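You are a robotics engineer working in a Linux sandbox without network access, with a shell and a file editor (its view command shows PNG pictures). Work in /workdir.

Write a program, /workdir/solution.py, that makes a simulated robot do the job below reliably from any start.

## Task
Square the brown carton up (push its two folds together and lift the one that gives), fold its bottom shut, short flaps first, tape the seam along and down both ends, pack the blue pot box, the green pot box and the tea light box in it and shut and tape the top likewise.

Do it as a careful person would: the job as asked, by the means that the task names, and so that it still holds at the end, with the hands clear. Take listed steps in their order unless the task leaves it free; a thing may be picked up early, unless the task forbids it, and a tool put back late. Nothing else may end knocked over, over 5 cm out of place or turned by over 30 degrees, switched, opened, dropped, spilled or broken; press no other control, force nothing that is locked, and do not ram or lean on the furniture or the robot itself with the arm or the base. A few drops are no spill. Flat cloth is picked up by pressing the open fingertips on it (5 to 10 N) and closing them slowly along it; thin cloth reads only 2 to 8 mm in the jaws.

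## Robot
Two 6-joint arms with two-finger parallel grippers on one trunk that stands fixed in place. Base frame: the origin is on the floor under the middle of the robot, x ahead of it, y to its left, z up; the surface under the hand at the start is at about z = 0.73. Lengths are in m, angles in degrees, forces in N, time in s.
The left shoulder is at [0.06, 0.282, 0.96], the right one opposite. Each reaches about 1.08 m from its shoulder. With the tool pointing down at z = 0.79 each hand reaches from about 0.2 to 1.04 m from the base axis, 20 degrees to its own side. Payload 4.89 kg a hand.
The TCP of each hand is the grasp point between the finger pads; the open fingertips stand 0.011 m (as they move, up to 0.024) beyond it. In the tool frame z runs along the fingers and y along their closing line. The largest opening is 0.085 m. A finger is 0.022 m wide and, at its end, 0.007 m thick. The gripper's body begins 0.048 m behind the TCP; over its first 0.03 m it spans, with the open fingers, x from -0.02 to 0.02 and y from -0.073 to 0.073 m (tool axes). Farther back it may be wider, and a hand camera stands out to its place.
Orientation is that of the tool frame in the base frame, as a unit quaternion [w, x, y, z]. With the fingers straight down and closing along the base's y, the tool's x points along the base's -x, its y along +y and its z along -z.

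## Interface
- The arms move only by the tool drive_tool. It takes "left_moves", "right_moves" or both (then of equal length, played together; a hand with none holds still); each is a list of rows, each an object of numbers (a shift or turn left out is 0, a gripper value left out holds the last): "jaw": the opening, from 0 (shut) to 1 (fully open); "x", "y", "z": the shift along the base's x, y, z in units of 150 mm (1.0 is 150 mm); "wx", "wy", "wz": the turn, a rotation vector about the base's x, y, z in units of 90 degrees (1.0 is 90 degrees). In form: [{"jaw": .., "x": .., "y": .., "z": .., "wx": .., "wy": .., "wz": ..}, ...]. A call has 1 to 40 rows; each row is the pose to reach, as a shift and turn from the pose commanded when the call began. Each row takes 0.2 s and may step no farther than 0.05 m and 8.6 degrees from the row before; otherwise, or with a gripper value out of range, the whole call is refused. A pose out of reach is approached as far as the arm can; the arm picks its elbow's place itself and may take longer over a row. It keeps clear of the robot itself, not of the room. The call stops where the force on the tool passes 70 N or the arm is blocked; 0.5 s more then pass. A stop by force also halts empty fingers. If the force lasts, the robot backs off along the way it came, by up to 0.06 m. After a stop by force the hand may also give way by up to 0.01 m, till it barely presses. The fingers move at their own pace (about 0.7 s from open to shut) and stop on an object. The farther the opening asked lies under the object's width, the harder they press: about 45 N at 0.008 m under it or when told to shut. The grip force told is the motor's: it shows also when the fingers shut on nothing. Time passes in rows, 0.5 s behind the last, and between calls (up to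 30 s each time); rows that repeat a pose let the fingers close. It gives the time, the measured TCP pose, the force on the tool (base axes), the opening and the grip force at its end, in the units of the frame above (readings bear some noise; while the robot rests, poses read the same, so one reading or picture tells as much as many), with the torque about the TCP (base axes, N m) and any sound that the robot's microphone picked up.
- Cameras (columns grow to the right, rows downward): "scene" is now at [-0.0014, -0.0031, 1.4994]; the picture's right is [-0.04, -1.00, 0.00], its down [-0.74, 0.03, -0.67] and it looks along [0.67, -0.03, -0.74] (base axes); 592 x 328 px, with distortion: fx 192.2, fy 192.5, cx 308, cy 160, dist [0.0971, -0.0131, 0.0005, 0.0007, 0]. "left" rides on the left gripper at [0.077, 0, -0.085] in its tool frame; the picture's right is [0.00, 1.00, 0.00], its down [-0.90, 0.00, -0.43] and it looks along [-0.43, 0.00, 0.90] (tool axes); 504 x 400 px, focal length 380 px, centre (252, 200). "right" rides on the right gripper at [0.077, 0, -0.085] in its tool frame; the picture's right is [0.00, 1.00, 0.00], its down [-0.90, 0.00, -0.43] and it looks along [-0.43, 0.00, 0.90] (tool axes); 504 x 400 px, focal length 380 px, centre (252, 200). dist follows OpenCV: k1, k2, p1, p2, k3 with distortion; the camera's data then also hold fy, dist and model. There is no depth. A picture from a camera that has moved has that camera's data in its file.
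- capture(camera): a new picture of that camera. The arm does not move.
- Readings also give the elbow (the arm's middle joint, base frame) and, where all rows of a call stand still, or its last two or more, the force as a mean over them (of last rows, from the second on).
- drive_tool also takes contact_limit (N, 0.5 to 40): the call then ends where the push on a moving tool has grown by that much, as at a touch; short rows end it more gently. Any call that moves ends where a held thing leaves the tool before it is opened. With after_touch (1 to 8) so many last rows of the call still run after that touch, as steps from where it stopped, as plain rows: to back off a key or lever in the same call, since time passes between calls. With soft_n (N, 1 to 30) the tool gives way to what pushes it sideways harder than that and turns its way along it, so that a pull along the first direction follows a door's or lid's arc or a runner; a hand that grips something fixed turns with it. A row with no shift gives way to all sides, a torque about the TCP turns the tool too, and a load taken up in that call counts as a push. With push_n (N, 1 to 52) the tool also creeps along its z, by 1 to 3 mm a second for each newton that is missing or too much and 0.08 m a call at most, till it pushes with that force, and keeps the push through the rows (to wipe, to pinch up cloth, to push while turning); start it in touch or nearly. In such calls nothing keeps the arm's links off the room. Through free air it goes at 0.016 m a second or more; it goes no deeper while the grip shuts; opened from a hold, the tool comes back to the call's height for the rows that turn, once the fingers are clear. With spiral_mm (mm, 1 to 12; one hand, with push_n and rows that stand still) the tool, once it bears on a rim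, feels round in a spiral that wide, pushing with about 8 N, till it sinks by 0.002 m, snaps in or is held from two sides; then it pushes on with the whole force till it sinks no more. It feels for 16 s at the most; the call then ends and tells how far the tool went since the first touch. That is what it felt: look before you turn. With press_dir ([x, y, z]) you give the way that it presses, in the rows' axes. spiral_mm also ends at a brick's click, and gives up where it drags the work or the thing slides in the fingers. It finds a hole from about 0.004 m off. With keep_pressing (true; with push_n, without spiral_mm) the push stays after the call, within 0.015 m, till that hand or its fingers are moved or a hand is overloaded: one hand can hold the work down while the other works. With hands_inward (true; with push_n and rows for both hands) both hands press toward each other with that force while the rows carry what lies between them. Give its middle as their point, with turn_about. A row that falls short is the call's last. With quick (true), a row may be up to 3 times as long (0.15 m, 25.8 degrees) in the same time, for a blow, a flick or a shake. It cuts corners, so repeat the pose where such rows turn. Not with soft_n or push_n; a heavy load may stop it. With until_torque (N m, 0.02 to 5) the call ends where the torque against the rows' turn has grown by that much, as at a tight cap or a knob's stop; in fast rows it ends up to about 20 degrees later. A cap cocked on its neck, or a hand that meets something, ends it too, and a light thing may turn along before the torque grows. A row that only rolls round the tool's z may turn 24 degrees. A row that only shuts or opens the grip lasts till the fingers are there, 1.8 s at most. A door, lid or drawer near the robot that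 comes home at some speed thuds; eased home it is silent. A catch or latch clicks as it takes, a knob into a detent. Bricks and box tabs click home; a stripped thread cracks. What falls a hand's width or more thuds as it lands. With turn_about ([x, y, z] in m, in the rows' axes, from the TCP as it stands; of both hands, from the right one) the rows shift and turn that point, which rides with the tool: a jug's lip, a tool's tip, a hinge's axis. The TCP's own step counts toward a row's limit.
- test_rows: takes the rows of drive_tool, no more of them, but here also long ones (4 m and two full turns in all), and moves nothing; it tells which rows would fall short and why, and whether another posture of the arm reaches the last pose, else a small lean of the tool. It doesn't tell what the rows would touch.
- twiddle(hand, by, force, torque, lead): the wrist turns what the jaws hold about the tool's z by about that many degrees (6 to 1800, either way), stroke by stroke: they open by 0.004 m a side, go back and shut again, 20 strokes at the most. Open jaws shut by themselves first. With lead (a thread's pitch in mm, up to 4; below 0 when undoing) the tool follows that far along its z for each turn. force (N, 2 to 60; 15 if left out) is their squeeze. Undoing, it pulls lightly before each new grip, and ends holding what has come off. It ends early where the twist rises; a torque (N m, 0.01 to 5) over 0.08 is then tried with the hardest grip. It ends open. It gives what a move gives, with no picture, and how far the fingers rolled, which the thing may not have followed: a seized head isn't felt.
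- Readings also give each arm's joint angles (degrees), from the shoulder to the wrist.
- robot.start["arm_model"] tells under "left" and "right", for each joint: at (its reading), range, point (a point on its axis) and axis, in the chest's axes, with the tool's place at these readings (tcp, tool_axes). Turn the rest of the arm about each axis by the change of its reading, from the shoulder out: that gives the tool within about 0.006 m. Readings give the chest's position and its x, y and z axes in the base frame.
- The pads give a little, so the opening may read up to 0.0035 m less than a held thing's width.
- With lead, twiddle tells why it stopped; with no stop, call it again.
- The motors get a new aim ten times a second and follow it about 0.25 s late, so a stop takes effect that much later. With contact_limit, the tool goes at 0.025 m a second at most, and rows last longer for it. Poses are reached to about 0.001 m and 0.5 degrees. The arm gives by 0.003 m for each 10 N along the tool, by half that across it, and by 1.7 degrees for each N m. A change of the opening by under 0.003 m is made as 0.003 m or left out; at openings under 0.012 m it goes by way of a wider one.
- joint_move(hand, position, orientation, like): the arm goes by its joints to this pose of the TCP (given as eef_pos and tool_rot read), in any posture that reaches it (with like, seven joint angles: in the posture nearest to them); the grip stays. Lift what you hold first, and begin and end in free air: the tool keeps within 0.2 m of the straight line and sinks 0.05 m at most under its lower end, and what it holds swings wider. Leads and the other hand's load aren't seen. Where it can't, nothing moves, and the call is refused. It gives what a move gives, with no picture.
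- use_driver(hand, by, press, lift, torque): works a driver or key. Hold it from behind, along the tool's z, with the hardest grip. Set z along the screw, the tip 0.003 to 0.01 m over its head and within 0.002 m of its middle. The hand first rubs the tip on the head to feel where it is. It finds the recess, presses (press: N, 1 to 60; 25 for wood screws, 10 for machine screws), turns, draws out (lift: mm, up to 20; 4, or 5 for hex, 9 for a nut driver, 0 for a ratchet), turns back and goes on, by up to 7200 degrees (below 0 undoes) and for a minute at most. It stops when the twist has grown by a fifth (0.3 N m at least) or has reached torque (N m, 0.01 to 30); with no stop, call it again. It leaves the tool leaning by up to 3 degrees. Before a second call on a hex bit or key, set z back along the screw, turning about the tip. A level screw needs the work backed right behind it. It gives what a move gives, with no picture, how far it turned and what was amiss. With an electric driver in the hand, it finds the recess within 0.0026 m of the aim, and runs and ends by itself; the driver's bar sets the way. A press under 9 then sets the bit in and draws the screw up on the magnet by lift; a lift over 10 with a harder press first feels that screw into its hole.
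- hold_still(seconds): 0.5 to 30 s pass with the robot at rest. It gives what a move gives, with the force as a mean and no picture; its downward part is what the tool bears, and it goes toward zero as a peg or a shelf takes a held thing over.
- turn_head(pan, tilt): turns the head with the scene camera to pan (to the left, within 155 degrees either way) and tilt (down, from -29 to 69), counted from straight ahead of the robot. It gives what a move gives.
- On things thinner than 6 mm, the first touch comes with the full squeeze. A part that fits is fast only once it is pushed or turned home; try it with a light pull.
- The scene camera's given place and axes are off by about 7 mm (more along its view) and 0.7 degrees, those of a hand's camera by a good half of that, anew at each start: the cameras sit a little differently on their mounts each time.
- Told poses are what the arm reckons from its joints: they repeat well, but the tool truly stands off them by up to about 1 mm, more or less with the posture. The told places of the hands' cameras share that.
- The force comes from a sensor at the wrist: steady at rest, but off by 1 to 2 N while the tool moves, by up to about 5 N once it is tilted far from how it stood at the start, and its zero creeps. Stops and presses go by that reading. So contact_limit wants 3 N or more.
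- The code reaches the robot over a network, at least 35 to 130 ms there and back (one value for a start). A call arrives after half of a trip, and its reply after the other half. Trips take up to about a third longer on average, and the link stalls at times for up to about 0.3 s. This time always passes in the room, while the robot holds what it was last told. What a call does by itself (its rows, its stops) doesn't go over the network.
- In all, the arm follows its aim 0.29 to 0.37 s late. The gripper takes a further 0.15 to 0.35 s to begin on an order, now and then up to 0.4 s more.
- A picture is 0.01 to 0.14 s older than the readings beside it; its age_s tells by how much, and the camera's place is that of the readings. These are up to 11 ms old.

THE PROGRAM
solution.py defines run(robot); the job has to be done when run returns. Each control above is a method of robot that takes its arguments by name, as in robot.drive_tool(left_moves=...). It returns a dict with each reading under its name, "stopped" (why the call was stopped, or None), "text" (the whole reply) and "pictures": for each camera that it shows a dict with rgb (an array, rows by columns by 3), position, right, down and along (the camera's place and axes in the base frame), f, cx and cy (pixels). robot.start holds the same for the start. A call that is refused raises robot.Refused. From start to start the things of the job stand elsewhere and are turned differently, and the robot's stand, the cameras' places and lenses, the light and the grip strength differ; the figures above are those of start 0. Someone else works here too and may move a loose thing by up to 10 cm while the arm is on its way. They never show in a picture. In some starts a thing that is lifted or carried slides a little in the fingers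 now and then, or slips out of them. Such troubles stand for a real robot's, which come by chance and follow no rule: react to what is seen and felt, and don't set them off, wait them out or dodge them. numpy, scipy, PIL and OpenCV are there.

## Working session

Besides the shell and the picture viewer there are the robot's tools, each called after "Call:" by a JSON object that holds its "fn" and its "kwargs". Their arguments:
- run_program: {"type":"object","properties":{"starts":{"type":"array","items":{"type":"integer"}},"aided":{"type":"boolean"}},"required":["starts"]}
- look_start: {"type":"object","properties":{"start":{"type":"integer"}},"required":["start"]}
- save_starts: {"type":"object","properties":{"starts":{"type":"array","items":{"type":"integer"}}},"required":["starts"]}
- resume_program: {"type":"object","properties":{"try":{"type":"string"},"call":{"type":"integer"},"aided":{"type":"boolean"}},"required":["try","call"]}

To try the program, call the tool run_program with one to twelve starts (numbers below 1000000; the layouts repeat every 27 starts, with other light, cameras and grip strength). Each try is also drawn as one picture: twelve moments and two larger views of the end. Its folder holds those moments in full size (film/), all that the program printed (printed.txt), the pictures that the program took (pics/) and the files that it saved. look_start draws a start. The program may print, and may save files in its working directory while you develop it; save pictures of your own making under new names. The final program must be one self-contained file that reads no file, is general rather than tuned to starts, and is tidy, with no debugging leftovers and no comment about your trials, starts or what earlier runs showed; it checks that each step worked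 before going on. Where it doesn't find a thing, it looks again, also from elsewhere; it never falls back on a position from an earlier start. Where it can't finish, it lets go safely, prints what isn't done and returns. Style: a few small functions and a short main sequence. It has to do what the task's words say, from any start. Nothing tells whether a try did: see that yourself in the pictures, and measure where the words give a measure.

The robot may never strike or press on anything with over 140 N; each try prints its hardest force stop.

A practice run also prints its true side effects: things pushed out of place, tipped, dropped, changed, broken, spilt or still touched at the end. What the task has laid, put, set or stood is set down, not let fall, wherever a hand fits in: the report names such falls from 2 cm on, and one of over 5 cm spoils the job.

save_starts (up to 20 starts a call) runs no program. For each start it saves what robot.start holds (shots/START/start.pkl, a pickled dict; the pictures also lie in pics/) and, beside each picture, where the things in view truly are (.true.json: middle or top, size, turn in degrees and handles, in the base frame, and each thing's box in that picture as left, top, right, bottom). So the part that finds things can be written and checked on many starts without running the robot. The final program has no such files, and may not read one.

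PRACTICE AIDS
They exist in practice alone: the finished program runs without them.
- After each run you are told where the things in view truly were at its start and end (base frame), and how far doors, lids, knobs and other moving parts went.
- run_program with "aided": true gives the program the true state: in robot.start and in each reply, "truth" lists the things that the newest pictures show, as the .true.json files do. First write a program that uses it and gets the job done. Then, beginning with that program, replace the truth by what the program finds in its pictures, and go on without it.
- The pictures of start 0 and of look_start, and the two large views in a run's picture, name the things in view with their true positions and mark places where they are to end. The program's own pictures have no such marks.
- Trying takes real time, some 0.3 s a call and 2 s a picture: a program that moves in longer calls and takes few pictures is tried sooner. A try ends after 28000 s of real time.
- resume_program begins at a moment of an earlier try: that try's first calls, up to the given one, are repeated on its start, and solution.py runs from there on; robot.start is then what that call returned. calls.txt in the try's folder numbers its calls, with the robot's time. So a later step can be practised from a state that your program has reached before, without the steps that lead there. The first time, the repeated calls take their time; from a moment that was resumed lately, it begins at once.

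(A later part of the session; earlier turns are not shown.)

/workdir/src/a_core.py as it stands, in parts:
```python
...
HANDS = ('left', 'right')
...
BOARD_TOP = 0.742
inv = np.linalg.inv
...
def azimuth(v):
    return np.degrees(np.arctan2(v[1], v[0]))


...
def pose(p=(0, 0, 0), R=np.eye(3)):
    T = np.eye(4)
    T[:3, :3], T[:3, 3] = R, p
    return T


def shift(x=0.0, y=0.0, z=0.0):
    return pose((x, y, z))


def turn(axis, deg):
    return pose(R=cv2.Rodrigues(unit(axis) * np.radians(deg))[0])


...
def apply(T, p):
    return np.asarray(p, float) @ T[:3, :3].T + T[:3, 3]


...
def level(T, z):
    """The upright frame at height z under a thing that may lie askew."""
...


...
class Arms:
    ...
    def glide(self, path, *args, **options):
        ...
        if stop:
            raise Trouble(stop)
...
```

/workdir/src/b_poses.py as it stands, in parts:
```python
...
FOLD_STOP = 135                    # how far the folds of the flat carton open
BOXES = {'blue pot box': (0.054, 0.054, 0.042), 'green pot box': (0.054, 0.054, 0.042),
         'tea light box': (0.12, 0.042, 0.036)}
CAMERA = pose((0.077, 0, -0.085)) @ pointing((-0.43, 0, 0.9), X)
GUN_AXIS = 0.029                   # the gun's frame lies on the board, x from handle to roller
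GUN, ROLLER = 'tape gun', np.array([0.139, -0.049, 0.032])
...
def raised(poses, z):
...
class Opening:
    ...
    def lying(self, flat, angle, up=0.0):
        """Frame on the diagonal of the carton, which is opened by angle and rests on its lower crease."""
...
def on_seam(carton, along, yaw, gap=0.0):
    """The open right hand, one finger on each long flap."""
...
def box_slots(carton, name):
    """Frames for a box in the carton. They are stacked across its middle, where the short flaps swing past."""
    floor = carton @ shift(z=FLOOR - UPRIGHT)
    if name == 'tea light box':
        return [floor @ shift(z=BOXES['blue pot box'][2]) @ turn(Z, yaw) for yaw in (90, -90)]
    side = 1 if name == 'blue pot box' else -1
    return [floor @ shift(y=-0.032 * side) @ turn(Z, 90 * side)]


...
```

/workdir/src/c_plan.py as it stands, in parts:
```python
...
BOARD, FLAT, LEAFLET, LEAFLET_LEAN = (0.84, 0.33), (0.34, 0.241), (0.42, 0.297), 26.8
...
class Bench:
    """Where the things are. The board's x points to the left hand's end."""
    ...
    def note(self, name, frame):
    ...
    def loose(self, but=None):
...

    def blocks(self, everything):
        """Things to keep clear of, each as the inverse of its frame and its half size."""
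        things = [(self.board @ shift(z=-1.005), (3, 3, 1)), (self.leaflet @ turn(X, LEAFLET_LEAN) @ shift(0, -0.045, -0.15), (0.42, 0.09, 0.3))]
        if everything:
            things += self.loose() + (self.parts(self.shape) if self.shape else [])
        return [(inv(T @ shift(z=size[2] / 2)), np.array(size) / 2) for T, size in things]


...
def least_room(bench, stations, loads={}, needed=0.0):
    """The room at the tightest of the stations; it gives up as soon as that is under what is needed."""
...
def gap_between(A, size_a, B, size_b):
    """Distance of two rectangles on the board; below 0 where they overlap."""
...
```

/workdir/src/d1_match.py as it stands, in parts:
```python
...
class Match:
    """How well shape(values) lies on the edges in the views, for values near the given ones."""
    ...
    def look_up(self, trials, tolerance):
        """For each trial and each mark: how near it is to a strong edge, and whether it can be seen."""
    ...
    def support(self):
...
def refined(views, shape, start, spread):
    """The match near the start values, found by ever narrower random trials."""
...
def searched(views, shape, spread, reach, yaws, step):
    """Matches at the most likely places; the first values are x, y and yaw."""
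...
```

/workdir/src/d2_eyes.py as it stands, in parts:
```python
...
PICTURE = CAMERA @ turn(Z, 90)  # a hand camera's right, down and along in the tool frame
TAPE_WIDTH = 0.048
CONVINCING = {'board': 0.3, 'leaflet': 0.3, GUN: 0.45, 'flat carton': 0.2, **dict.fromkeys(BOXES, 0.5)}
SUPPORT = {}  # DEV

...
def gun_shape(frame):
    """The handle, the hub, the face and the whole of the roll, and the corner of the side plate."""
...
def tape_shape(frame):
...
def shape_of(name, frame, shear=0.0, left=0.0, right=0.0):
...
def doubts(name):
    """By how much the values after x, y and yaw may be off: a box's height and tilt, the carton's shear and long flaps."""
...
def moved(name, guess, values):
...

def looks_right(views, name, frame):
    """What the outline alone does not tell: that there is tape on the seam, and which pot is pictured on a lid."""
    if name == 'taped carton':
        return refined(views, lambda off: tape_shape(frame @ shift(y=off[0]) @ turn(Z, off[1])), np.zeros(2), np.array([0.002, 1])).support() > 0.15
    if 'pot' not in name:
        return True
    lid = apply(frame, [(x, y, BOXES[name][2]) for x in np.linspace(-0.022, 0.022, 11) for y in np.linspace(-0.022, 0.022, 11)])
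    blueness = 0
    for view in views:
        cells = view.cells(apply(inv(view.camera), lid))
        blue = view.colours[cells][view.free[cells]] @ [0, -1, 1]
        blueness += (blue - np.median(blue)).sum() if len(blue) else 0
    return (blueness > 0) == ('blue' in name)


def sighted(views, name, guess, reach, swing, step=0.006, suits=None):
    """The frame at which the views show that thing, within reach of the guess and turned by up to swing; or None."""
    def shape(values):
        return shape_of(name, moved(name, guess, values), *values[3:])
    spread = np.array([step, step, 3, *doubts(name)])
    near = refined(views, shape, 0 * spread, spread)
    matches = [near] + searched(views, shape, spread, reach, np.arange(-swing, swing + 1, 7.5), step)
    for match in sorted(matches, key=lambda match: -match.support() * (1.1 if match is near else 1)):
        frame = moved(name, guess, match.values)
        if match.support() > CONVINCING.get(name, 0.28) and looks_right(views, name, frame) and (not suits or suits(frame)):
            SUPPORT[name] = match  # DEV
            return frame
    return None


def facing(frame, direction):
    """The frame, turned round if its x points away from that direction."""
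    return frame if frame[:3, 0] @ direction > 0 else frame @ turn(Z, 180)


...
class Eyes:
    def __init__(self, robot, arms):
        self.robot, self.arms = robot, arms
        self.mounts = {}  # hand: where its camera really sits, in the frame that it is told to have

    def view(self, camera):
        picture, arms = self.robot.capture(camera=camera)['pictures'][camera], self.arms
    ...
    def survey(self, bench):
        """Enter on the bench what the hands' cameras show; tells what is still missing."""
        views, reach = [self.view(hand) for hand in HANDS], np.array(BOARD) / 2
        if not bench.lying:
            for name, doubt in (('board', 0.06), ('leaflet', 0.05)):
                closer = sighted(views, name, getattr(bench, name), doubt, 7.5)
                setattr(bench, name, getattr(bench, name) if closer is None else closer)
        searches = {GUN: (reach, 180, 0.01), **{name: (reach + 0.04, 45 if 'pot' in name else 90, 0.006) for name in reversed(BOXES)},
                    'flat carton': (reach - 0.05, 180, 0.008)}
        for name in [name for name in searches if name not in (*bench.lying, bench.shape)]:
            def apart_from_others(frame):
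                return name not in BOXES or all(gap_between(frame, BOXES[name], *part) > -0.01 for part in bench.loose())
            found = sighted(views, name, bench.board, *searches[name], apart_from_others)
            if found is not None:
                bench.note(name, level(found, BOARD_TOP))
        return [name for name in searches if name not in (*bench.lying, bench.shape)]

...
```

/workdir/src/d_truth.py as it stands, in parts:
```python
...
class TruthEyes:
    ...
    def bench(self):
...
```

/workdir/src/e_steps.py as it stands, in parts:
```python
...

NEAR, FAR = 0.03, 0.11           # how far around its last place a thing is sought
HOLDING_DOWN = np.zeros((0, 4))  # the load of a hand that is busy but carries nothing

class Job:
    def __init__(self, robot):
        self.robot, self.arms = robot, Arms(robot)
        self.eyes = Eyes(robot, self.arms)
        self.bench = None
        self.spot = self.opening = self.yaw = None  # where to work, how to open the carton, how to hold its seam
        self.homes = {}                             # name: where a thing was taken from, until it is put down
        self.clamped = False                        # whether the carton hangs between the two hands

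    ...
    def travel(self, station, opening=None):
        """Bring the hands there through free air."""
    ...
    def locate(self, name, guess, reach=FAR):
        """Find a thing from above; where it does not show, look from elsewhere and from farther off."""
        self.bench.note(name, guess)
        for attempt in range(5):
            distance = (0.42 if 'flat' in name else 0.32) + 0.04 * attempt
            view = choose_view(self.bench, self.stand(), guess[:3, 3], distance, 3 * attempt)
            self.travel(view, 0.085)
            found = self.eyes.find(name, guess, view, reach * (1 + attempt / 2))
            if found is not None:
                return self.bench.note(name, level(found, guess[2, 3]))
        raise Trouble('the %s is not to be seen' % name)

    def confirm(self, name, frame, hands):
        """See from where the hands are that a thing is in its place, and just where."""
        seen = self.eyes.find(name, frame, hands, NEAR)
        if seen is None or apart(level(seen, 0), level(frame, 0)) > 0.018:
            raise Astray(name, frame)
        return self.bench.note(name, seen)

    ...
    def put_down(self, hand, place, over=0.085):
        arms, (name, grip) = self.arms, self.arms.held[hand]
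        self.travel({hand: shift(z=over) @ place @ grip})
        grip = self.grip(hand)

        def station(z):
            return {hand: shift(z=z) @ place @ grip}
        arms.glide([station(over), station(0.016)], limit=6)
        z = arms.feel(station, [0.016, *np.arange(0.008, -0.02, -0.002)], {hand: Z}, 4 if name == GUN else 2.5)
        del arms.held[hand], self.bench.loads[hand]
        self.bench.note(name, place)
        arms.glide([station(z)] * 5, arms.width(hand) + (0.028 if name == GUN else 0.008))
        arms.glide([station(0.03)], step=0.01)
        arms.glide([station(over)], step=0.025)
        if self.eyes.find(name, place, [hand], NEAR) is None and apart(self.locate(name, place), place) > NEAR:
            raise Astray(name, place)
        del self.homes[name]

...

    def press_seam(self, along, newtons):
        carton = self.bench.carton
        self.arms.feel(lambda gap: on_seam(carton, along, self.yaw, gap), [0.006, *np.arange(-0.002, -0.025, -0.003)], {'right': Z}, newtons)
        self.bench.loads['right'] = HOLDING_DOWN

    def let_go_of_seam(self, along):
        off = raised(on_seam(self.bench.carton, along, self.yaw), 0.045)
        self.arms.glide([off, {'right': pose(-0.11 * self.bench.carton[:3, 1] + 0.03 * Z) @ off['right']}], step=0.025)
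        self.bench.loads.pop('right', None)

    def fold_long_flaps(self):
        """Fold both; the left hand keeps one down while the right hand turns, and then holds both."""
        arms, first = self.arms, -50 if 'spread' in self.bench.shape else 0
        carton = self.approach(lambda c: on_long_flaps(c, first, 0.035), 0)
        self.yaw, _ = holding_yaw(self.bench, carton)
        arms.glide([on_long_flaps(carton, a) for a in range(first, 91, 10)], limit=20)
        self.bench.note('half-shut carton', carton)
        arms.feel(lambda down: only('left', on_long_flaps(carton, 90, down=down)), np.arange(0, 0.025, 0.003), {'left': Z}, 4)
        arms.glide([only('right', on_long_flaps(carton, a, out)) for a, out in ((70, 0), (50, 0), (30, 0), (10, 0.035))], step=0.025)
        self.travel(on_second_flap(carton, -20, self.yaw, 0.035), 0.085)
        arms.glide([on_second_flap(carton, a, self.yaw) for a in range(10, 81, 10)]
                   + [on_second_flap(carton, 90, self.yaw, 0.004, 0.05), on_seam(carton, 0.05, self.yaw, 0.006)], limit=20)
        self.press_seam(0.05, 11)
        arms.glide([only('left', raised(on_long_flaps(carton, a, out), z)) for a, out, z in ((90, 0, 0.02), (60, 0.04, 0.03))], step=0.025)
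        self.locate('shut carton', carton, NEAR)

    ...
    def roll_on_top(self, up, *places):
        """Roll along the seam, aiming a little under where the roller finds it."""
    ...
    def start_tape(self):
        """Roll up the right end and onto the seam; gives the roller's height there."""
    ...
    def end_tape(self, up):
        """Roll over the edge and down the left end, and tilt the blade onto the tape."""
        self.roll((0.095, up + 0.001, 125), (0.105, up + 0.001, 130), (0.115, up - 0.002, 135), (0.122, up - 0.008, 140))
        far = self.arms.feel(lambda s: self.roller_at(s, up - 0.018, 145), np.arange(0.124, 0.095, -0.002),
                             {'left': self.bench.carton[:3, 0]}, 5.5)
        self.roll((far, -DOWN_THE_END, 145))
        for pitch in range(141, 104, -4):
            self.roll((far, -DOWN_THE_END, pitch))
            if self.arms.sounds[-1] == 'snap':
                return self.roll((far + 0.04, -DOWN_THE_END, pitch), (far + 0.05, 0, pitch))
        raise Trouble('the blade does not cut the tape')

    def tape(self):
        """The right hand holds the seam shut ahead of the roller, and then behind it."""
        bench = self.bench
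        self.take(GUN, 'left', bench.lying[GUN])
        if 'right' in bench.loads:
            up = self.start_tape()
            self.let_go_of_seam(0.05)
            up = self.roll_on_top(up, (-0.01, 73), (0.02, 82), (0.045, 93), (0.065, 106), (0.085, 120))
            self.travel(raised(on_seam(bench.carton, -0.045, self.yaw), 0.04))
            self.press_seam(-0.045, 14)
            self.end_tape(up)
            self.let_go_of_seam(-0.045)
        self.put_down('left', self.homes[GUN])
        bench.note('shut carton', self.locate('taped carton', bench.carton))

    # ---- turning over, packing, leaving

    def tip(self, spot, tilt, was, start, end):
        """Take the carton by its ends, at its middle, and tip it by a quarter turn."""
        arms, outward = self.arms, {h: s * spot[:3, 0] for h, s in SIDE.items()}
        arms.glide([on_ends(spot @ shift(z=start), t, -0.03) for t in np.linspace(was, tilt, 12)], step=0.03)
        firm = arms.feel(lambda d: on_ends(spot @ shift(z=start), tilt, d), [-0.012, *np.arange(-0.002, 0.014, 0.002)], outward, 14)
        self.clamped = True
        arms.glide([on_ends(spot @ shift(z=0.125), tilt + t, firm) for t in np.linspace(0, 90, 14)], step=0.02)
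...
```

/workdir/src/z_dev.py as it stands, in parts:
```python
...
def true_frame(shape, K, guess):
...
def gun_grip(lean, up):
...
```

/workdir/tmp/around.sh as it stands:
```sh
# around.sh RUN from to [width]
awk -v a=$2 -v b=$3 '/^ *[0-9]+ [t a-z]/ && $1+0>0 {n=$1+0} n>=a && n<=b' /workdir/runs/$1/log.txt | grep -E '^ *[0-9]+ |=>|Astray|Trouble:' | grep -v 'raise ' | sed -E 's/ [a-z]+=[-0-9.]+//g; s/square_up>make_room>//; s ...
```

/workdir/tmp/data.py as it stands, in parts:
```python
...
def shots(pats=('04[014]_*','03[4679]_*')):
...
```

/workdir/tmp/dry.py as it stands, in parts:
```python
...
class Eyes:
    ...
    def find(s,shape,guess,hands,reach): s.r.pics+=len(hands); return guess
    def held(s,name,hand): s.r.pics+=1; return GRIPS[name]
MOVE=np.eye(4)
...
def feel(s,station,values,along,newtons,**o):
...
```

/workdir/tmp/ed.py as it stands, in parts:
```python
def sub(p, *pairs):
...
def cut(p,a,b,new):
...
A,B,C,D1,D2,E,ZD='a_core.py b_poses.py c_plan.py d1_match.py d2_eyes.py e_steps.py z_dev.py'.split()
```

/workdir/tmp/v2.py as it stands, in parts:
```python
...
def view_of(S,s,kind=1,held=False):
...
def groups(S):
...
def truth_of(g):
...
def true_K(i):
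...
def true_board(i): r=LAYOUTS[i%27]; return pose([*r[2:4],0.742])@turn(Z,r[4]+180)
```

```bash
cd /workdir; export OMP_NUM_THREADS=1 OPENBLAS_NUM_THREADS=1; cat tmp/v1.py | head -30; cat > tmp/f117.py <<'EOF'
exec(open('/workdir/tmp/v2.py').read())
cv2.setNumThreads(1)
S=shots(['047_start117']); run=S[0]['run']; i=117%27
G=[s for s in S if s['tag']=='survey>survey']
K=true_K(i); K.update(truth_of(G))
for n in BOXES: print(n,K[n]['centre'],K[n]['yaw'])
board=true_board(i)
for k in range(0,len(G),2):
    g=G[k:k+2]; V=[view_of(S,x,0) for x in g]
    name='blue pot box'; T=true_frame(name,K,None)
    sh=lambda v: shape_of(name,moved(name,T,v),*v[3:])
    sp=np.array([.006,.006,3,*doubts(name)])
    m=refined(V,sh,0*sp,sp)
    print([x['n'] for x in g],'at truth %.2f'%m.support(),looks_right(V,name,moved(name,T,m.values)),[round(float(Match([v],sh,m.values).support()),2) for v in V])
    sh=lambda v: shape_of(name,moved(name,board,v),*v[3:])
    for m in searched(V,sh,sp,np.array(BOARD)/2+.04,np.arange(-45,46,7.5),.006):
        f=moved(name,board,m.values); print('   %.2f'%m.support(),f[:2,3].round(3),looks_right(V,name,f),end='')
    print()
EOF
python3 tmp/f117.py; grep '=>' runs/047_start117/log.txt
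```

```text
exec(open('/workdir/tmp/v0.py').read())
exec(open('/workdir/src/d1_match.py').read())
import time
def draw(view,rgb,outlines,scale=2,colour=(0,255,0),im=None):
    if im is None:
        im=np.clip(((np.exp(view.colours)-20).clip(0)/255.)**0.7*255,0,255)
        im[~view.free]*=[0.7,0.7,1.0]; im[~view.free]+=[0,0,40]
        im=cv2.resize(im.clip(0,255).astype(np.uint8),None,fx=scale,fy=scale,interpolation=cv2.INTER_CUBIC)
    for (T,_,t),(P,d) in zip(outlines,view.marks(outlines)):
        for (u,v),k in zip(view.pixels(apply(inv(view.camera)@T,P)),d):
            if abs(u)<2000 and abs(v)<2000:
                c=(int((u+.5)*scale),int((v+.5)*scale)); cv2.circle(im,c,1,colour,-1)
                if t: cv2.line(im,c,(int(c[0]+4*cosd(15*k)),int(c[1]+4*sind(15*k))),colour,1)
    return im
blue pot box [0.523, -0.052, 0.763] 35.0
green pot box [0.61, -0.097, 0.763] 66.0
tea light box [0.461, -0.005, 0.76] -141.0
[4, 5] at truth 0.64 False [0.0, 0.64]
   0.64 [ 0.526 -0.051] False   0.60 [ 0.612 -0.094] False   0.31 [0.496 0.012] False   0.29 [ 0.472 -0.015] False   0.26 [ 0.44  -0.024] False   0.22 [0.912 0.271] False   0.33 [0.501 0.001] False
[8, 9] at truth 0.68 True [0.0, 0.68]
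   0.70 [ 0.53  -0.051] True   0.64 [ 0.611 -0.094] False   0.43 [0.49  0.013] False   0.36 [ 0.434 -0.021] False   0.26 [ 0.463 -0.011] False   0.26 [ 0.557 -0.041] True   0.61 [ 0.527 -0.048] True
[12, 13] at truth 0.70 True [0.0, 0.7]
   0.70 [ 0.524 -0.052] True   0.60 [ 0.612 -0.095] False   0.42 [ 0.557 -0.025] True   0.38 [0.498 0.007] False   0.44 [ 0.434 -0.017] False   0.36 [0.856 0.421] True   0.27 [0.88  0.347] False
[16, 17] at truth 0.68 True [0.0, 0.68]
   0.69 [ 0.613 -0.097] False   0.67 [ 0.523 -0.051] True   0.52 [ 0.495 -0.001] False   0.47 [ 0.445 -0.033] False   0.37 [ 0.469 -0.02 ] False   0.42 [ 0.499 -0.001] False   0.24 [0.92  0.273] False
   => missing ['blue pot box'] {'board': 0.55, 'leaflet': 0.5, 'tape gun': 0.65, 'tea light box': 0.69, 'green pot box': 0.64, 'flat carton': 0.4}
   => missing ['blue pot box'] {}
   => missing ['blue pot box'] {}
   => missing ['blue pot box'] {}
```

```bash
cd /workdir; for r in runs/04[457]_*; do grep -H 'left the tool' $r/log.txt 2>/dev/null | sed -E 's/runs\///; s/\/log.txt//; s/STOP.*row ([0-9]+)/row \1/' | cut -c1-200; done | grep -v -E 'square_up x|tip' | awk '{print}' | cut -c1-190 | head -40
```

```text
047_start112:313 t712 tape>start_tape>travel x24 L p[0.764 0.381 0.9  ] F[-0.2  0.8  0.9] w0.0000 g17 row 6 (left hand): the held thing left the tool; the commanded pose is now the measured 
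047_start112:370 t819 tape>put_down>travel x21 L p[0.784 0.374 0.869] F[-0.4  0.6  1.7] w0.0000 g18 row 20 (left hand): the held thing left the tool; the commanded pose is now the measured o
047_start114:146 t331 tape>put_down>travel x22 L p[0.785 0.316 0.86 ] F[ 0.8 -0.7  0.2] w0.0000 g24 row 22 (left hand): the held thing left the tool; the commanded pose is now the measured o
047_start115:123 t281 tape>end_tape>roll x12 L p[0.747 0.308 1.081] F[-2.5 -0.4 -4.5] w0.0000 g35 row 10 (left hand): the held thing left the tool; the commanded pose is now the measured one
047_start123: 80 t211 tape>start_tape>travel x20 L p[0.705 0.297 1.014] F[ 0.7 -0.8 -0.8] w0.0000 g24 row 16 (left hand): the held thing left the tool; the commanded pose is now the measured
047_start123:200 t468 pack>carry>take x6 R p[ 0.577 -0.217  0.87 ] F[-0.5  0.1 -0.3] w0.0505 g0 row 6 (right hand): the held thing left the tool; the commanded pose is now the measured one 
```

```bash
cd /workdir; export OMP_NUM_THREADS=1 OPENBLAS_NUM_THREADS=1; cat > tmp/blue.py <<'EOF'
exec(open('/workdir/tmp/v2.py').read())
cv2.setNumThreads(1)
def blueness(views,frame):
    lid = apply(frame, [(x, y, 0.042) for x in np.linspace(-0.022, 0.022, 11) for y in np.linspace(-0.022, 0.022, 11)])
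    out=[]
    for view in views:
        cells = view.cells(apply(inv(view.camera), lid))
        c = view.colours[cells][view.free[cells]]; blue=c @ [0, -1, 1]
        if len(blue)>30: out.append((blue-np.median(blue)).mean())
    return np.mean(out) if out else np.nan
import glob
for d in sorted(glob.glob('/workdir/runs/04[457]_*')):
    S=shots([d.split('/')[-1]]); 
    if not S: continue
    run=S[0]['run']; i=int(run.split('_')[1])%27
    G=[s for s in S if s['tag']=='survey>survey'][:2]
    if not G: continue
    K=true_K(i); K.update(truth_of(G)); V=[view_of(S,x,0) for x in G]; o=[]
    for name in ('blue pot box','green pot box'):
        T=true_frame(name,K,None)
        if T is None: o.append('?'); continue
        sh=lambda v: shape_of(name,moved(name,T,v),*v[3:]); sp=np.array([.006,.006,3,*doubts(name)])
        m=refined(V,sh,0*sp,sp); o.append('%+.3f(%.2f)'%(blueness(V,moved(name,T,m.values)),m.support()))
    print(run[4:],*o,end=' | ')
EOF
python3 tmp/blue.py
```

```text
54 +0.014(0.60) -0.233(0.67) | 55 +0.062(0.65) -0.149(0.67) | 56 +0.186(0.55) -0.311(0.61) | 59 +0.179(0.55) -0.045(0.65) | 62 +0.161(0.65) -0.205(0.62) | 64 +0.159(0.58) -0.047(0.62) | 71 +0.142(0.58) -0.192(0.58) | 76 +0.118(0.65) -0.241(0.65) | 79 +0.129(0.59) -0.268(0.60) | 80 +0.173(0.66) -0.127(0.63) | 81 -0.006(0.63) -0.235(0.68) | 82 +0.050(0.65) -0.173(0.66) | 83 +nan(0.44) -0.320(0.61) | 86 +0.159(0.57) -0.079(0.65) | 89 +0.175(0.64) -0.249(0.63) | 91 +0.183(0.62) -0.060(0.66) | 92 +0.073(0.67) -0.206(0.66) | 98 +0.141(0.56) -0.202(0.58) | 110 +0.211(0.54) -0.282(0.57) | 111 +0.036(0.63) -0.088(0.56) | 112 +0.183(0.58) -0.101(0.59) | 114 +0.007(0.65) -0.200(0.62) | 115 +0.148(0.63) -0.119(0.67) | 117 -0.002(0.64) -0.220(0.60) | 120 +0.159(0.61) -0.055(0.69) | 121 +0.079(0.51)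 -0.205(0.63) | 122 +0.094(0.67) -0.357(0.47) | 123 +0.174(0.60) -0.095(0.61) | 124 +0.037(0.67) -0.278(0.62) | 125 +0.122(0.52) -0.195(0.60) | 
```

```bash
cd /workdir; grep -h 'held tape gun' runs/047_*/log.txt | cut -c1-100 | head -24; bash tmp/around.sh 047_start115 74 84 150
```

```text
   => held tape gun sup 0.63 [ 0.266 -0.741  0.497] [0.424 0.    0.814]
   => held tape gun sup 0.64 [-0.08   0.403  0.088] [0.483 0.    6.015]
   => held tape gun sup 0.62 [ 0.586 -1.749  0.237] [ 1.019  0.    -0.09 ]
   => held tape gun sup 0.64 [ 0.37  -0.375  0.239] [1.094 0.    3.6  ]
   => held tape gun sup 0.59 [-1.165 -2.421  1.055] [ 0.609  0.    -2.806]
   => held tape gun sup 0.61 [-0.67  -1.726  1.291] [-0.082  0.    -0.744]
   => held tape gun sup 0.61 [-0.508 -2.404  0.754] [ 1.066  0.    -2.952]
   => held tape gun sup 0.61 [-0.261 -1.56   0.721] [ 0.207  0.    -0.907]
   => held tape gun sup 0.60 [-2.428 -2.404  6.184] [ 0.931  0.    -0.714]
   => held tape gun sup 0.58 [-1.87  -2.423  5.916] [ 0.16   0.    -3.205]
   => held tape gun sup 0.57 [-2.65  -2.21   3.484] [-0.284  0.     7.831]
   => held tape gun sup 0.58 [-1.74  -1.82   4.801] [-1.104  0.     3.413]
   => held tape gun sup 0.59 [-1.834 -2.754  4.644] [ 0.179  0.    -0.225]
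   => held tape gun sup 0.62 [-0.37  -0.79   0.991] [ 1.544  0.    -3.107]
   => held tape gun sup 0.61 [ 0.194 -2.563  0.931] [0.733 0.    0.116]
   => held tape gun sup 0.60 [-2.003 -0.797  3.258] [1.451 0.    2.705]
   => held tape gun sup 0.58 [-4.009 -4.224  0.297] [ 0.406  0.    -0.03 ]
   => held tape gun sup 0.57 [-1.546 -0.082  4.055] [-0.382  0.     0.943]
   => held tape gun sup 0.60 [ 0.056 -0.53   1.169] [-0.472  0.     9.521]
   => held tape gun sup 0.55 [-0.758 -0.562  3.364] [-0.018  0.     0.814]
   => held tape gun sup 0.59 [0.239 0.287 0.637] [-0.323  0.     9.297]
   => held tape gun sup 0.62 [-1.569 -0.761  1.314] [ 0.554  0.    -1.665]
   => held tape gun sup 0.61 [-0.44   0.689  0.027] [-1.205  0.     5.147]
   => held tape gun sup 0.60 [-0.595 -2.092 -0.007] [0.946 0.    2.562]
 74 t191 tape>take x3 L p[0.779 0.395 0.803] F[-1.2 -1.5 -2.6] w0.0465 g0  
 75 t193 tape>take x3 L p[0.797 0.375 0.774] F[-1.1 -1.5 -2.3] w0.0465 g0  
 76 t196 tape>take>set_fingers x6 L p[0.797 0.375 0.774] F[-0.1 -2.1  0. ] w0.0221 g42  
 77 t197 tape>take x6 L p[0.797 0.374 0.858] F[-1.1 -1.4 -7.4] w0.0221 g43  
 78 t204 tape>start_tape>travel x23 L p[0.409 0.233 1.172] F[ 0.4 -1.3 -3.8] w0.0221 g43  
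 79 t207 tape>start_tape>travel x11 L p[ 0.387 -0.065  1.069] F[-0.9 -2.5 -6. ] w0.0221 g43  
 80 tape>start_tape>grip>held left 
   => held tape gun sup 0.58 [-4.009 -4.224  0.297] [ 0.406  0.    -0.03 ]
 81 t210 tape>start_tape>feel x3 L p[ 0.388 -0.064  1.06 ] F[-1.  -1.8 -5.9] w0.0221 g43  
 82 t212 tape>start_tape>feel x3 L p[ 0.397 -0.055  1.059] F[-1.  -2.8 -6.2] w0.0221 g43  
 83 t213 tape>start_tape>feel x3 L p[ 0.399 -0.052  1.06 ] F[-0.7 -2.3 -6.2] w0.0221 g42  
 84 t214 tape>start_tape>feel x3 L p[ 0.4  -0.05  1.06] F[-2.4 -3.5 -5.7] w0.0221 g43  
```

```bash
cd /workdir; export OMP_NUM_THREADS=1 OPENBLAS_NUM_THREADS=1; bash tmp/around.sh 047_start115 122 140 170; cat tmp/hold.py | head -20; cat > tmp/gunmap.py <<'EOF'
exec(open('/workdir/tmp/v2.py').read())
b=Bench(true_board(115%27),true_board(115%27)@shift(0,-0.31,0.121))
print('board',b.board[:2,3],azimuth(b.board[:3,0]))
for p in ((0.76,0.22),(0.85,0.32),(0.65,0.3),(0.6,0.1),(0.45,-0.05),(0.5,0.25)):
  for hand in HANDS:
    for lean in (43,25):
        g=gun_grip(lean,0.003)
        print(p,hand[0],lean,''.join('#' if least_room(b,[{hand:shift(*p,0.742+z)@turn(Z,yaw)@g@shift(z=-k)} for z,k in ((0,0),(0,0.085),(0.085,0))])>0.003 else '.' for yaw in range(-180,180,10)),end='  ')
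  print()
EOF
python3 tmp/gunmap.py | sed 's/  (/\n(/g' | awk 'NF' | paste - - | cut -c1-130
```

```text
122 t278 tape>end_tape>roll x3 L p[0.715 0.275 1.048] F[ 2.4  3.9 -8. ] w0.0221 g43  heard: snap
123 t281 tape>end_tape>roll x12 L p[0.747 0.308 1.081] F[-2.5 -0.4 -4.5] w0.0000 g35 STOP stopped in row 10 (left hand): the held thing left the tool; the commanded pose 
<run_path>.Astray: the tape gun is not where it should be
124 t284 locate>travel x8 L p[0.699 0.332 0.943] F[-1.   1.4 -1.2] w0.0851 g0  
125 locate>find left 
   => tape gun sup 0.59 moved [-63.9 49.3 0.0 mm -28.1 deg] error [57.3 -22.7 0.0 mm 111.5 deg]  
126 t288 tape>take>travel x6 L p[0.795 0.318 0.823] F[-1.1  3.7 -0.8] w0.0465 g0  
127 tape>take>confirm>find left 
   => tape gun sup 0.65 moved [0.2 -0.4 0.0 mm -1.9 deg] error [57.6 -22.4 0.0 mm 109.7 deg]  
128 t291 tape>take x9 L p[0.796 0.318 0.822] F[-1.4  3.7 -0.9] w0.0465 g0 left hand out of reach, approached as far as the arm can: row 1 (row 1: joint 3 at its end (1 is
<run_path>.Trouble: out of reach, approached as far as the arm can: row 1 (row 1: joint 3 at its end (1 is at the shoulder); short by 0.013 m and 0.0 degrees)
129 t292 let_go x4 L p[0.796 0.319 0.828] F[-1.5  3.9 -1.2] w0.0465 g0 left hand out of reach, approached as far as the arm can: row 1 (row 1: joint 3 at its end (1 is at
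130 t293 let_go x3 L p[0.797 0.32  0.832] F[-1.3  3.3 -1.4] w0.0465 g0 left hand out of reach, approached as far as the arm can: row 1 (row 1: joint 3 at its end (1 is at
131 t296 let_go x4 R p[0.527 0.049 0.98 ] F[1.  1.2 0.6] w0.0848 g0  
132 t300 let_go>rest>travel x16 L p[0.451 0.45  1.05 ] F[-0.1  0.6  0.2] w0.0465 g0 R p[ 0.45 -0.45  1.05] F[-0.1  0.4 -1.1] w0.0848 g0  
133  scene 
exec(open('tmp/load.py').read())
def hold(c,along,yaw,lean):
    at=hinge(c,'right',True)@shift(y=along)
    return {'right':on_flap(at,90,lean,0.077,0,spread=True,yaw=-yaw,camera=-1)}
def pairs(stn):
    qs=angles(stn); A,B=(arm_balls(h,qs[h],load_balls(GUN) if h=='left' else None,True) for h in HANDS)
    d=norm(A[:,None,:3]-B[:,:3],axis=2)-A[:,None,3]-B[:,3]
    return d[:60,:18].min(), d[:60,18:36].min(), d[60:].min(), d[:60,36:].min()
def benchof(run):
    S=pickle.load(open('runs/%s/states.pkl'%run,'rb'))
    n,_,a,blob=[s for s in S if s[1]=='tape'][-1]
    st,mounts,held=pickle.loads(blob)
    b=Bench(None,None); vars(b).update(st['bench']); return b,st
if __name__=='__main__':
  for run in sys.argv[1:]:
    b,st=benchof(run); c=b.carton; print(run,c[:3,3],azimuth(c[:3,0]),st['yaw'], 'board', (inv(b.board)@c)[:2,3])
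    for yaw in (20,35,50):
        for lean in (30,40,50,60):
            R=hold(c,0.05,yaw,lean)
            P=np.array([pairs({**rolling(c,*pl),**R}) for pl in ((-0.135,-0.045,70),(-0.115,0.019,70),(-0.09,0.009,70),(-0.065,0.009,70),(-0.04,0.009,70))])
board [0.642 0.118] 46.0	(0.76, 0.22) l 43 .....############.##########........
(0.76, 0.22) l 25 ..###############.#############.....	(0.76, 0.22) r 43 ...............######.######........
(0.76, 0.22) r 25 ...............######.#######.......  	(0.85, 0.32) l 43 .......###########.#########........
(0.85, 0.32) l 25 ......############.##########.......	(0.85, 0.32) r 43 ...................##..###..........
(0.85, 0.32) r 25 ....................................  	(0.65, 0.3) l 43 ##################.###############..
(0.65, 0.3) l 25 ##################.#################	(0.65, 0.3) r 43 ...............#######.########.....
(0.65, 0.3) r 25 ...............#######.########.....  	(0.6, 0.1) l 43 ################.#############......
(0.6, 0.1) l 25 ################.###################	(0.6, 0.1) r 43 ...........##########.############..
(0.6, 0.1) r 25 .........############.##############  	(0.45, -0.05) l 43 ##############.##..##########....###
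(0.45, -0.05) l 25 ##############.#####################	(0.45, -0.05) r 43 ################........############
(0.45, -0.05) r 25 #####################.##############  	(0.5, 0.25) l 43 #############......#################
(0.5, 0.25) l 25 #################.##################	(0.5, 0.25) r 43 ..............#########.##########..
(0.5, 0.25) r 25 ............###########.###########.  	
```

```bash
cd /workdir; export OMP_NUM_THREADS=1 OPENBLAS_NUM_THREADS=1; cat > tmp/handle.py <<'EOF'
exec(open('/workdir/tmp/v2.py').read())
cv2.setNumThreads(1)
import glob
good=[];bad=[]
for d in sorted(glob.glob('/workdir/runs/047_*'))[int(sys.argv[1])::2]:
    S=shots([d.split('/')[-1]])
    G=[g for g in groups(S) if g[0]['shape']==GUN and g[0].get('guess') is not None]+[[s for s in S if s['tag']=='survey>survey'][:2]]
    for g in G:
        K=truth_of(g); T=true_frame(GUN,K,None)
        if T is None: continue
        V=[view_of(S,x,0) for x in g]; sp=np.array([.006,.006,3])
        def sup(T):
            m=refined(V,lambda v:gun_shape(moved(GUN,T,v)),0*sp,sp); F=moved(GUN,T,m.values)
            h=Match(V,lambda v:gun_shape(moved(GUN,F,v))[:1],0*sp); s,seen=h.look_up(0*sp[None],0.002)
            return m.support(),h.support(),seen.sum()
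        good.append((*sup(T),g[0]['tag'],g[0]['run'],g[0]['n']))
        for a in (60,180):
            bad.append((*sup(T@shift(0.0367,0.0091)@turn(Z,a)@shift(-0.0367,-0.0091)),g[0]['tag'],g[0]['run'],g[0]['n']))
for g in sorted(good,key=lambda g:g[1])[:5]: print('good %.2f %.2f %d'%g[:3],*g[3:])
for g in sorted(bad,key=lambda g:-g[1])[:3]: print('bad %.2f %.2f %d'%g[:3],*g[3:])
print(len(good),'median',np.median([g[:2] for g in good],axis=0),np.median([g[:2] for g in bad],axis=0))
EOF
(python3 tmp/handle.py 0 > tmp/h0.txt & python3 tmp/handle.py 1 > tmp/h1.txt; wait); cat tmp/h0.txt tmp/h1.txt
```

```text
good 0.57 0.00 8 tape>take>confirm>find 047_115 127
good 0.61 0.43 48 locate>find 047_115 125
good 0.71 0.46 31 tape>put_down>find 047_112 160
good 0.69 0.46 41 survey>survey 047_122 4
good 0.71 0.46 32 tape>put_down>find 047_112 393
bad 0.55 0.02 23 tape>put_down>find 047_124 384
bad 0.57 0.02 33 tape>put_down>find 047_112 160
bad 0.59 0.02 23 tape>put_down>find 047_124 164
33 median [0.6816 0.5212] [0.5452 0.0036]
good 0.66 0.35 30 locate>find 047_123 82
good 0.68 0.45 44 survey>survey 047_123 4
good 0.65 0.46 41 survey>survey 047_114 4
good 0.69 0.46 32 tape>put_down>find 047_114 383
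good 0.69 0.47 32 tape>put_down>find 047_114 168
bad 0.59 0.05 33 locate>find 047_123 82
bad 0.56 0.02 34 tape>put_down>find 047_123 149
bad 0.60 0.02 29 tape>put_down>find 047_123 369
28 median [0.67  0.501] [0.5423 0.0045]
```

```bash
cd /workdir; cp -r src old/src_047; cat > tmp/e1.py <<'EOF'
exec(open('/workdir/tmp/ed.py').read())
sub(B,("""BOXES = {'blue pot box': (0.054, 0.054, 0.042), 'green pot box': (0.054, 0.054, 0.042),
         'tea light box': (0.12, 0.042, 0.036)}""","""BLUE, GREEN, TEA = 'blue pot box', 'green pot box', 'tea light box'
BOXES = {BLUE: (0.054, 0.054, 0.042), GREEN: (0.054, 0.054, 0.042), TEA: (0.12, 0.042, 0.036)}"""),
 ("""    if name == 'tea light box':
        return [floor @ shift(z=BOXES['blue pot box'][2])""","""    if name == TEA:
        return [floor @ shift(z=BOXES[BLUE][2])"""),
 ("side = 1 if name == 'blue pot box' else -1","side = 1 if name == BLUE else -1"),
 ("""    def blocks(self, everything):""" if 0 else """GUN_AXIS = 0.029 ""","""GUN_AXIS = 0.029 """))
sub(C,("""    def blocks(self, everything):""","""    def has_room(self, name, frame):
        \"\"\"Whether a box could lie there, beside or on the other things.\"\"\"
        return name not in BOXES or all(gap_between(frame, BOXES[name], T, size) > -0.01 or frame[2, 3] > T[2, 3] + size[2] / 2
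                                        for T, size in self.loose(but=name))

    def blocks(self, everything):"""))
cut(D2,"def looks_right(","def facing(",'''def looks_right(views, name, frame):
    """The parts that count for little in the whole outline: the tape on the seam, and the gun's handle."""
    if name == 'taped carton':
        return refined(views, lambda off: tape_shape(frame @ shift(y=off[0]) @ turn(Z, off[1])), np.zeros(2), np.array([0.002, 1])).support() > 0.15
    return name != GUN or Match(views, lambda off: gun_shape(frame @ shift(*off))[:1], np.zeros(2)).support() > 0.18


def blueness(views, frame):
    """How much bluer than green the pot is that is pictured on a lid."""
    lid = apply(frame, [(x, y, BOXES[BLUE][2]) for x in np.linspace(-0.022, 0.022, 11) for y in np.linspace(-0.022, 0.022, 11)])
    cells = [view.cells(apply(inv(view.camera), lid)) for view in views]
    tints = [view.colours[at][view.free[at]] @ [0, -1, 1] for view, at in zip(views, cells)]
    return np.hstack([tint - np.median(tint) for tint in tints if len(tint)]).mean()


def sighted(views, name, guess, reach, swing, step=0.006, bench=None):
    """The frame at which the views show that thing, within reach of the guess and turned by up to swing; or None."""
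    def shape(values):
        return shape_of(name, moved(name, guess, values), *values[3:])
    spread = np.array([step, step, 3, *doubts(name)])
    near = refined(views, shape, 0 * spread, spread)
    matches = [near] + searched(views, shape, spread, reach, np.arange(-swing, swing + 1, 7.5), step)
    for match in sorted(matches, key=lambda match: -match.support() * (1.1 if match is near else 1)):
        frame = moved(name, guess, match.values)
        if match.support() > CONVINCING.get(name, 0.28) and looks_right(views, name, frame) and (not bench or bench.has_room(name, frame)):
            SUPPORT[name] = match  # DEV
            return frame
    return None


''')
sub(D2,("SUPPORT = {}  # DEV","ANY_WAY = {GUN: 180, TEA: 90, GREEN: 45, BLUE: 45}  # the turn, to either side, that covers all the ways a thing can lie\nSUPPORT = {}  # DEV"),
 ("""        self.mounts = {}  # hand: where its camera really sits, in the frame that it is told to have
""","""        self.mounts = {}    # hand: where its camera really sits, in the frame that it is told to have
        self.blueness = {}  # name: of the two pot boxes, as first entered
"""))
cut(D2,"        searches = {GUN:","    def held(",'''        searches = {GUN: (reach, 180, 0.01), **{name: (reach + 0.04, ANY_WAY[name], 0.006) for name in reversed(BOXES)},
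                    'flat carton': (reach - 0.05, 180, 0.008)}
        for name in [name for name in searches if name not in (*bench.lying, bench.shape)]:
            found = sighted(views, name, bench.board, *searches[name], bench)
            if found is not None:
                bench.note(name, level(found, BOARD_TOP))
                if name in (BLUE, GREEN):
                    self.blueness[name] = blueness(views, found)
        missing = [name for name in searches if name not in (*bench.lying, bench.shape)]
        if not missing and self.blueness[GREEN] > self.blueness[BLUE]:
            bench.lying[BLUE], bench.lying[GREEN] = bench.lying[GREEN], bench.lying[BLUE]
        return missing

    def find(self, name, guess, hands, reach, bench):
        """Where the hands' cameras show a thing, or None. A box that is sought far and wide may lie on another."""
        views, wide = [self.view(hand) for hand in hands], reach > NEAR and name in ANY_WAY
        found = sighted(views, name, guess, reach, ANY_WAY[name] if wide else 15 + 250 * reach, bench=bench)
        if found is None and wide and name in BOXES:
            found = sighted(views, name, level(guess, BOARD_TOP + 0.044), reach, ANY_WAY[name], bench=bench)
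        return found

''')
sub(D2,("TAPE_WIDTH = 0.048\n","TAPE_WIDTH = 0.048\nNEAR, FAR = 0.03, 0.11          # how far around its last place a thing is sought\n"))
sub(E,("NEAR, FAR = 0.03, 0.11           # how far around its last place a thing is sought\n",""),
 ("""            found = self.eyes.find(name, guess, view, reach * (1 + attempt / 2))
            if found is not None:
                return self.bench.note(name, level(found, guess[2, 3]))""","""            found = self.eyes.find(name, guess, view, reach * (1 + attempt / 2), self.bench)
            if found is not None:
                return self.bench.note(name, level(found, found[2, 3]))"""),
 ("seen = self.eyes.find(name, frame, hands, NEAR)","seen = self.eyes.find(name, frame, hands, NEAR, self.bench)"),
 ("if self.eyes.find(name, place, [hand], NEAR) is None and","if self.eyes.find(name, place, [hand], NEAR, self.bench) is None and"),
 ("""        self.clamped = False                        # whether""","""        self.seam_held = None                       # where along the seam the right hand holds the flaps down
        self.clamped = False                        # whether"""))
cut(E,"    def press_seam(","    def fold_long_flaps(",'''    def press_seam(self, along, newtons):
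        carton = self.bench.carton
        self.arms.feel(lambda gap: on_seam(carton, along, self.yaw, gap), [0.006, *np.arange(-0.002, -0.025, -0.003)], {'right': Z}, newtons)
        self.bench.loads['right'], self.seam_held = HOLDING_DOWN, along

    def let_go_of_seam(self):
        if self.seam_held is not None:
            off = raised(on_seam(self.bench.carton, self.seam_held, self.yaw), 0.045)
            del self.bench.loads['right']
            self.seam_held = None
            self.arms.glide([off, {'right': pose(-0.11 * self.bench.carton[:3, 1] + 0.03 * Z) @ off['right']}], step=0.025)

    def hold_seam(self, along):
        if self.seam_held != along:
            self.let_go_of_seam()
            self.travel(raised(on_seam(self.bench.carton, along, self.yaw), 0.04))
            self.press_seam(along, 14)

''')
sub(E,("""            if self.arms.sounds[-1] == 'snap':
                return""","""            if self.arms.sounds[-1] == 'snap':
                self.bench.shape = 'taped carton'
                return"""))
cut(E,"        if 'right' in bench.loads:","    # ---- turning over","""        if bench.shape != 'taped carton':
            self.hold_seam(0.05)
            up = self.start_tape()
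            self.let_go_of_seam()
            up = self.roll_on_top(up, (-0.01, 73), (0.02, 82), (0.045, 93), (0.065, 106), (0.085, 120))
            self.hold_seam(-0.045)
            self.end_tape(up)
        self.let_go_of_seam()
        self.put_down('left', self.homes[GUN])
        bench.note('shut carton', self.locate('taped carton', bench.carton))

""")
EOF
python3 tmp/e1.py; cat tmp/ed.py; grep -n "pot box\|tea light" src/[a-e]*.py | grep -v d_truth; cat tmp/dry.py | head -70
```

```text
def sub(p, *pairs):
    p='/workdir/src/'+p if '/' not in p else p
    s=open(p).read()
    for a,b in pairs:
        assert s.count(a)==1,(p,a,s.count(a))
        s=s.replace(a,b)
    open(p,'w').write(s)
def cut(p,a,b,new):
    p='/workdir/src/'+p if '/' not in p else p
    s=open(p).read(); i=s.index(a); j=s.index(b,i) if b else len(s); open(p,'w').write(s[:i]+new+s[j:])
A,B,C,D1,D2,E,ZD='a_core.py b_poses.py c_plan.py d1_match.py d2_eyes.py e_steps.py z_dev.py'.split()
src/b_poses.py:10:BLUE, GREEN, TEA = 'blue pot box', 'green pot box', 'tea light box'
src/d2_eyes.py:155:        self.blueness = {}  # name: of the two pot boxes, as first entered
"""kinematic dry run: ideal robot, ideal eyes; reports tight places"""
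import sys,traceback; sys.path.insert(0,'/workdir/tmp')
import load; from load import *
exec(open('/workdir/src/e_steps.py').read(),load.__dict__)
import pickle
class Fake:
    Refused=RuntimeError
    def __init__(s,n):
        s.start=pickle.load(open(f'/workdir/shots/{n}/start.pkl','rb')); s.n=n; s.last={k:v for k,v in s.start.items() if k!='pictures'}; s.calls=0; s.t=0; s.worst={}; s.pics=0
        s.T={h:pose(s.last[h+'_eef_pos'],Rotation.from_quat(np.roll(s.last[h+'_tool_rot'],-1)).as_matrix()) for h in HANDS}; s.job=None
    def drive_tool(s,contact_limit=None,**kw):
        s.calls+=1; T0=dict(s.T); n=len(next(iter(kw.values()))); s.t+=0.2*n+0.7; assert n<=40
        st=[f.name for f in traceback.extract_stack()]; tag='>'.join(x for x in st[st.index('run')+1:-1] if x not in('glide','slide','swing','persist','_drive','<lambda>'))
        for k in range(n):
            for h in HANDS:
                if h+'_moves' not in kw: continue
                r=kw[h+'_moves'][k]; T=pose(T0[h][:3,3]+0.15*np.array([r['x'],r['y'],r['z']]),Rotation.from_rotvec(np.radians([r['wx'],r['wy'],r['wz']])*90).as_matrix()@T0[h][:3,:3])
                assert apart(T,s.T[h])<0.05 and norm(rotvec(T,s.T[h]))<8.6,(tag,apart(T,s.T[h]),norm(rotvec(T,s.T[h])))
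                jump=abs(joints(h,T)-joints(h,s.T[h])).max()
                if jump>30: s.worst[tag+' JUMP']=(-jump,h)
                s.T[h]=T
                if 'jaw' in r: s.last[h+'_grip_width']=max(r['jaw']*0.085+0.003,0.022)
            b=s.job.bench
            if b:
                w=why(angles(s.T),b.blocks('travel' in tag),{h:l for h,l in b.loads.items() if 'travel' in tag or 'roll' in tag or '_tape' in tag},'travel' in tag,[h for h in HANDS if h+'_moves' in kw])
                s.worst[tag]=min(s.worst.get(tag,(9,'')),w)
        for h in HANDS: s.last[h+'_eef_pos']=s.T[h][:3,3]; s.last[h+'_tool_rot']=np.roll(Rotation.from_matrix(s.T[h][:3,:3]).as_quat(),1); s.last[h+'_grip_force']=8
        return dict(s.last,stopped=None,text='heard: rip\nheard: snap')
class Eyes:
    def __init__(s,robot,arms): s.r=robot
    def glance(s): b=world(s.r.n); return Bench(b.board,b.leaflet)
    def survey(s,bench): vars(bench).update(vars(world(s.r.n))); return []
    def find(s,shape,guess,hands,reach): s.r.pics+=len(hands); return guess
    def held(s,name,hand): s.r.pics+=1; return GRIPS[name]
MOVE=np.eye(4)
def world(n):
    b=bench_of(n); M=pose(b.board[:3,3])@MOVE@pose(-b.board[:3,3])
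    b.board,b.leaflet,b.carton=M@b.board,M@b.leaflet,M@b.carton@turn(Z,90-90*GIVES); b.lying={k:M@T for k,T in b.lying.items()}; return b
load.facing=lambda frame,d: frame if frame[:3,0]@d>0 else frame@turn(Z,180)
zs=open('/workdir/src/z_dev.py').read(); exec(zs[zs.index('def inspect_ends'):zs.index('def carton_state')],load.__dict__); Fake.capture=lambda s,camera:None
load.Eyes=Eyes; GIVES=1
def feel(s,station,values,along,newtons,**o):
    k=int(len(values)*0.55); s.glide([station(values[0])]*3)
    for v in values[1:k+1]: s.glide([station(v)]*3)
    return values[k]
load.Arms.feel=feel
def rot(s,up,*places):
    for a,p in places: s.roll((a,0.009,p))
    return 0.0105
load.Job.roll_on_top=rot
init=load.Job.__init__
def init2(s,robot): init(s,robot); robot.job=s
load.Job.__init__=init2
r0=load.route
def route2(bench,start,goal):
    t=time.time(); w=r0(bench,start,goal); t=time.time()-t
    L=sum(max(abs(a[h]-b[h]).max() for h in goal) for a,b in zip(w,w[1:])); L0=max(abs(start[h]-goal[h]).max() for h in goal)
    P=[(h,a[h]+(b[h]-a[h])*u) for a,b in zip(w,w[1:]) for h in goal for u in np.linspace(0,1,12)]; top=max(arm_points(h,q)[0][2,3] for h,q in P)
    if t>4 or L>1.5*L0+20 or top>1.35: print('      route',[f.name for f in traceback.extract_stack()][-5:-2],'%.1f s'%t,len(w),round(L),round(L0),'top %.2f'%top,'elbow %.0f'%min(q[2] for h,q in P))
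    return w
load.route=route2
for a in sys.argv[1:]:
    if a=='mirror': GIVES=-1; continue
    if ',' in a: x,y,w=map(float,a.split(',')); MOVE=shift(x,y)@turn(Z,w); continue
    r=Fake(int(a)); t0=time.time(); err=''
    try: load.run(r)
    except Exception as e: err=' TROUBLE %s at %s'%(e,[f.name for f in traceback.extract_tb(e.__traceback__)][2:])
    print('start',a,'calls',r.calls,'pics',r.pics,'sim %.0f s'%r.t,'cpu %.0f'%(time.time()-t0),err)
    for k,v in r.worst.items():
        if v[0]<0.008: print('     ',k,v)
```

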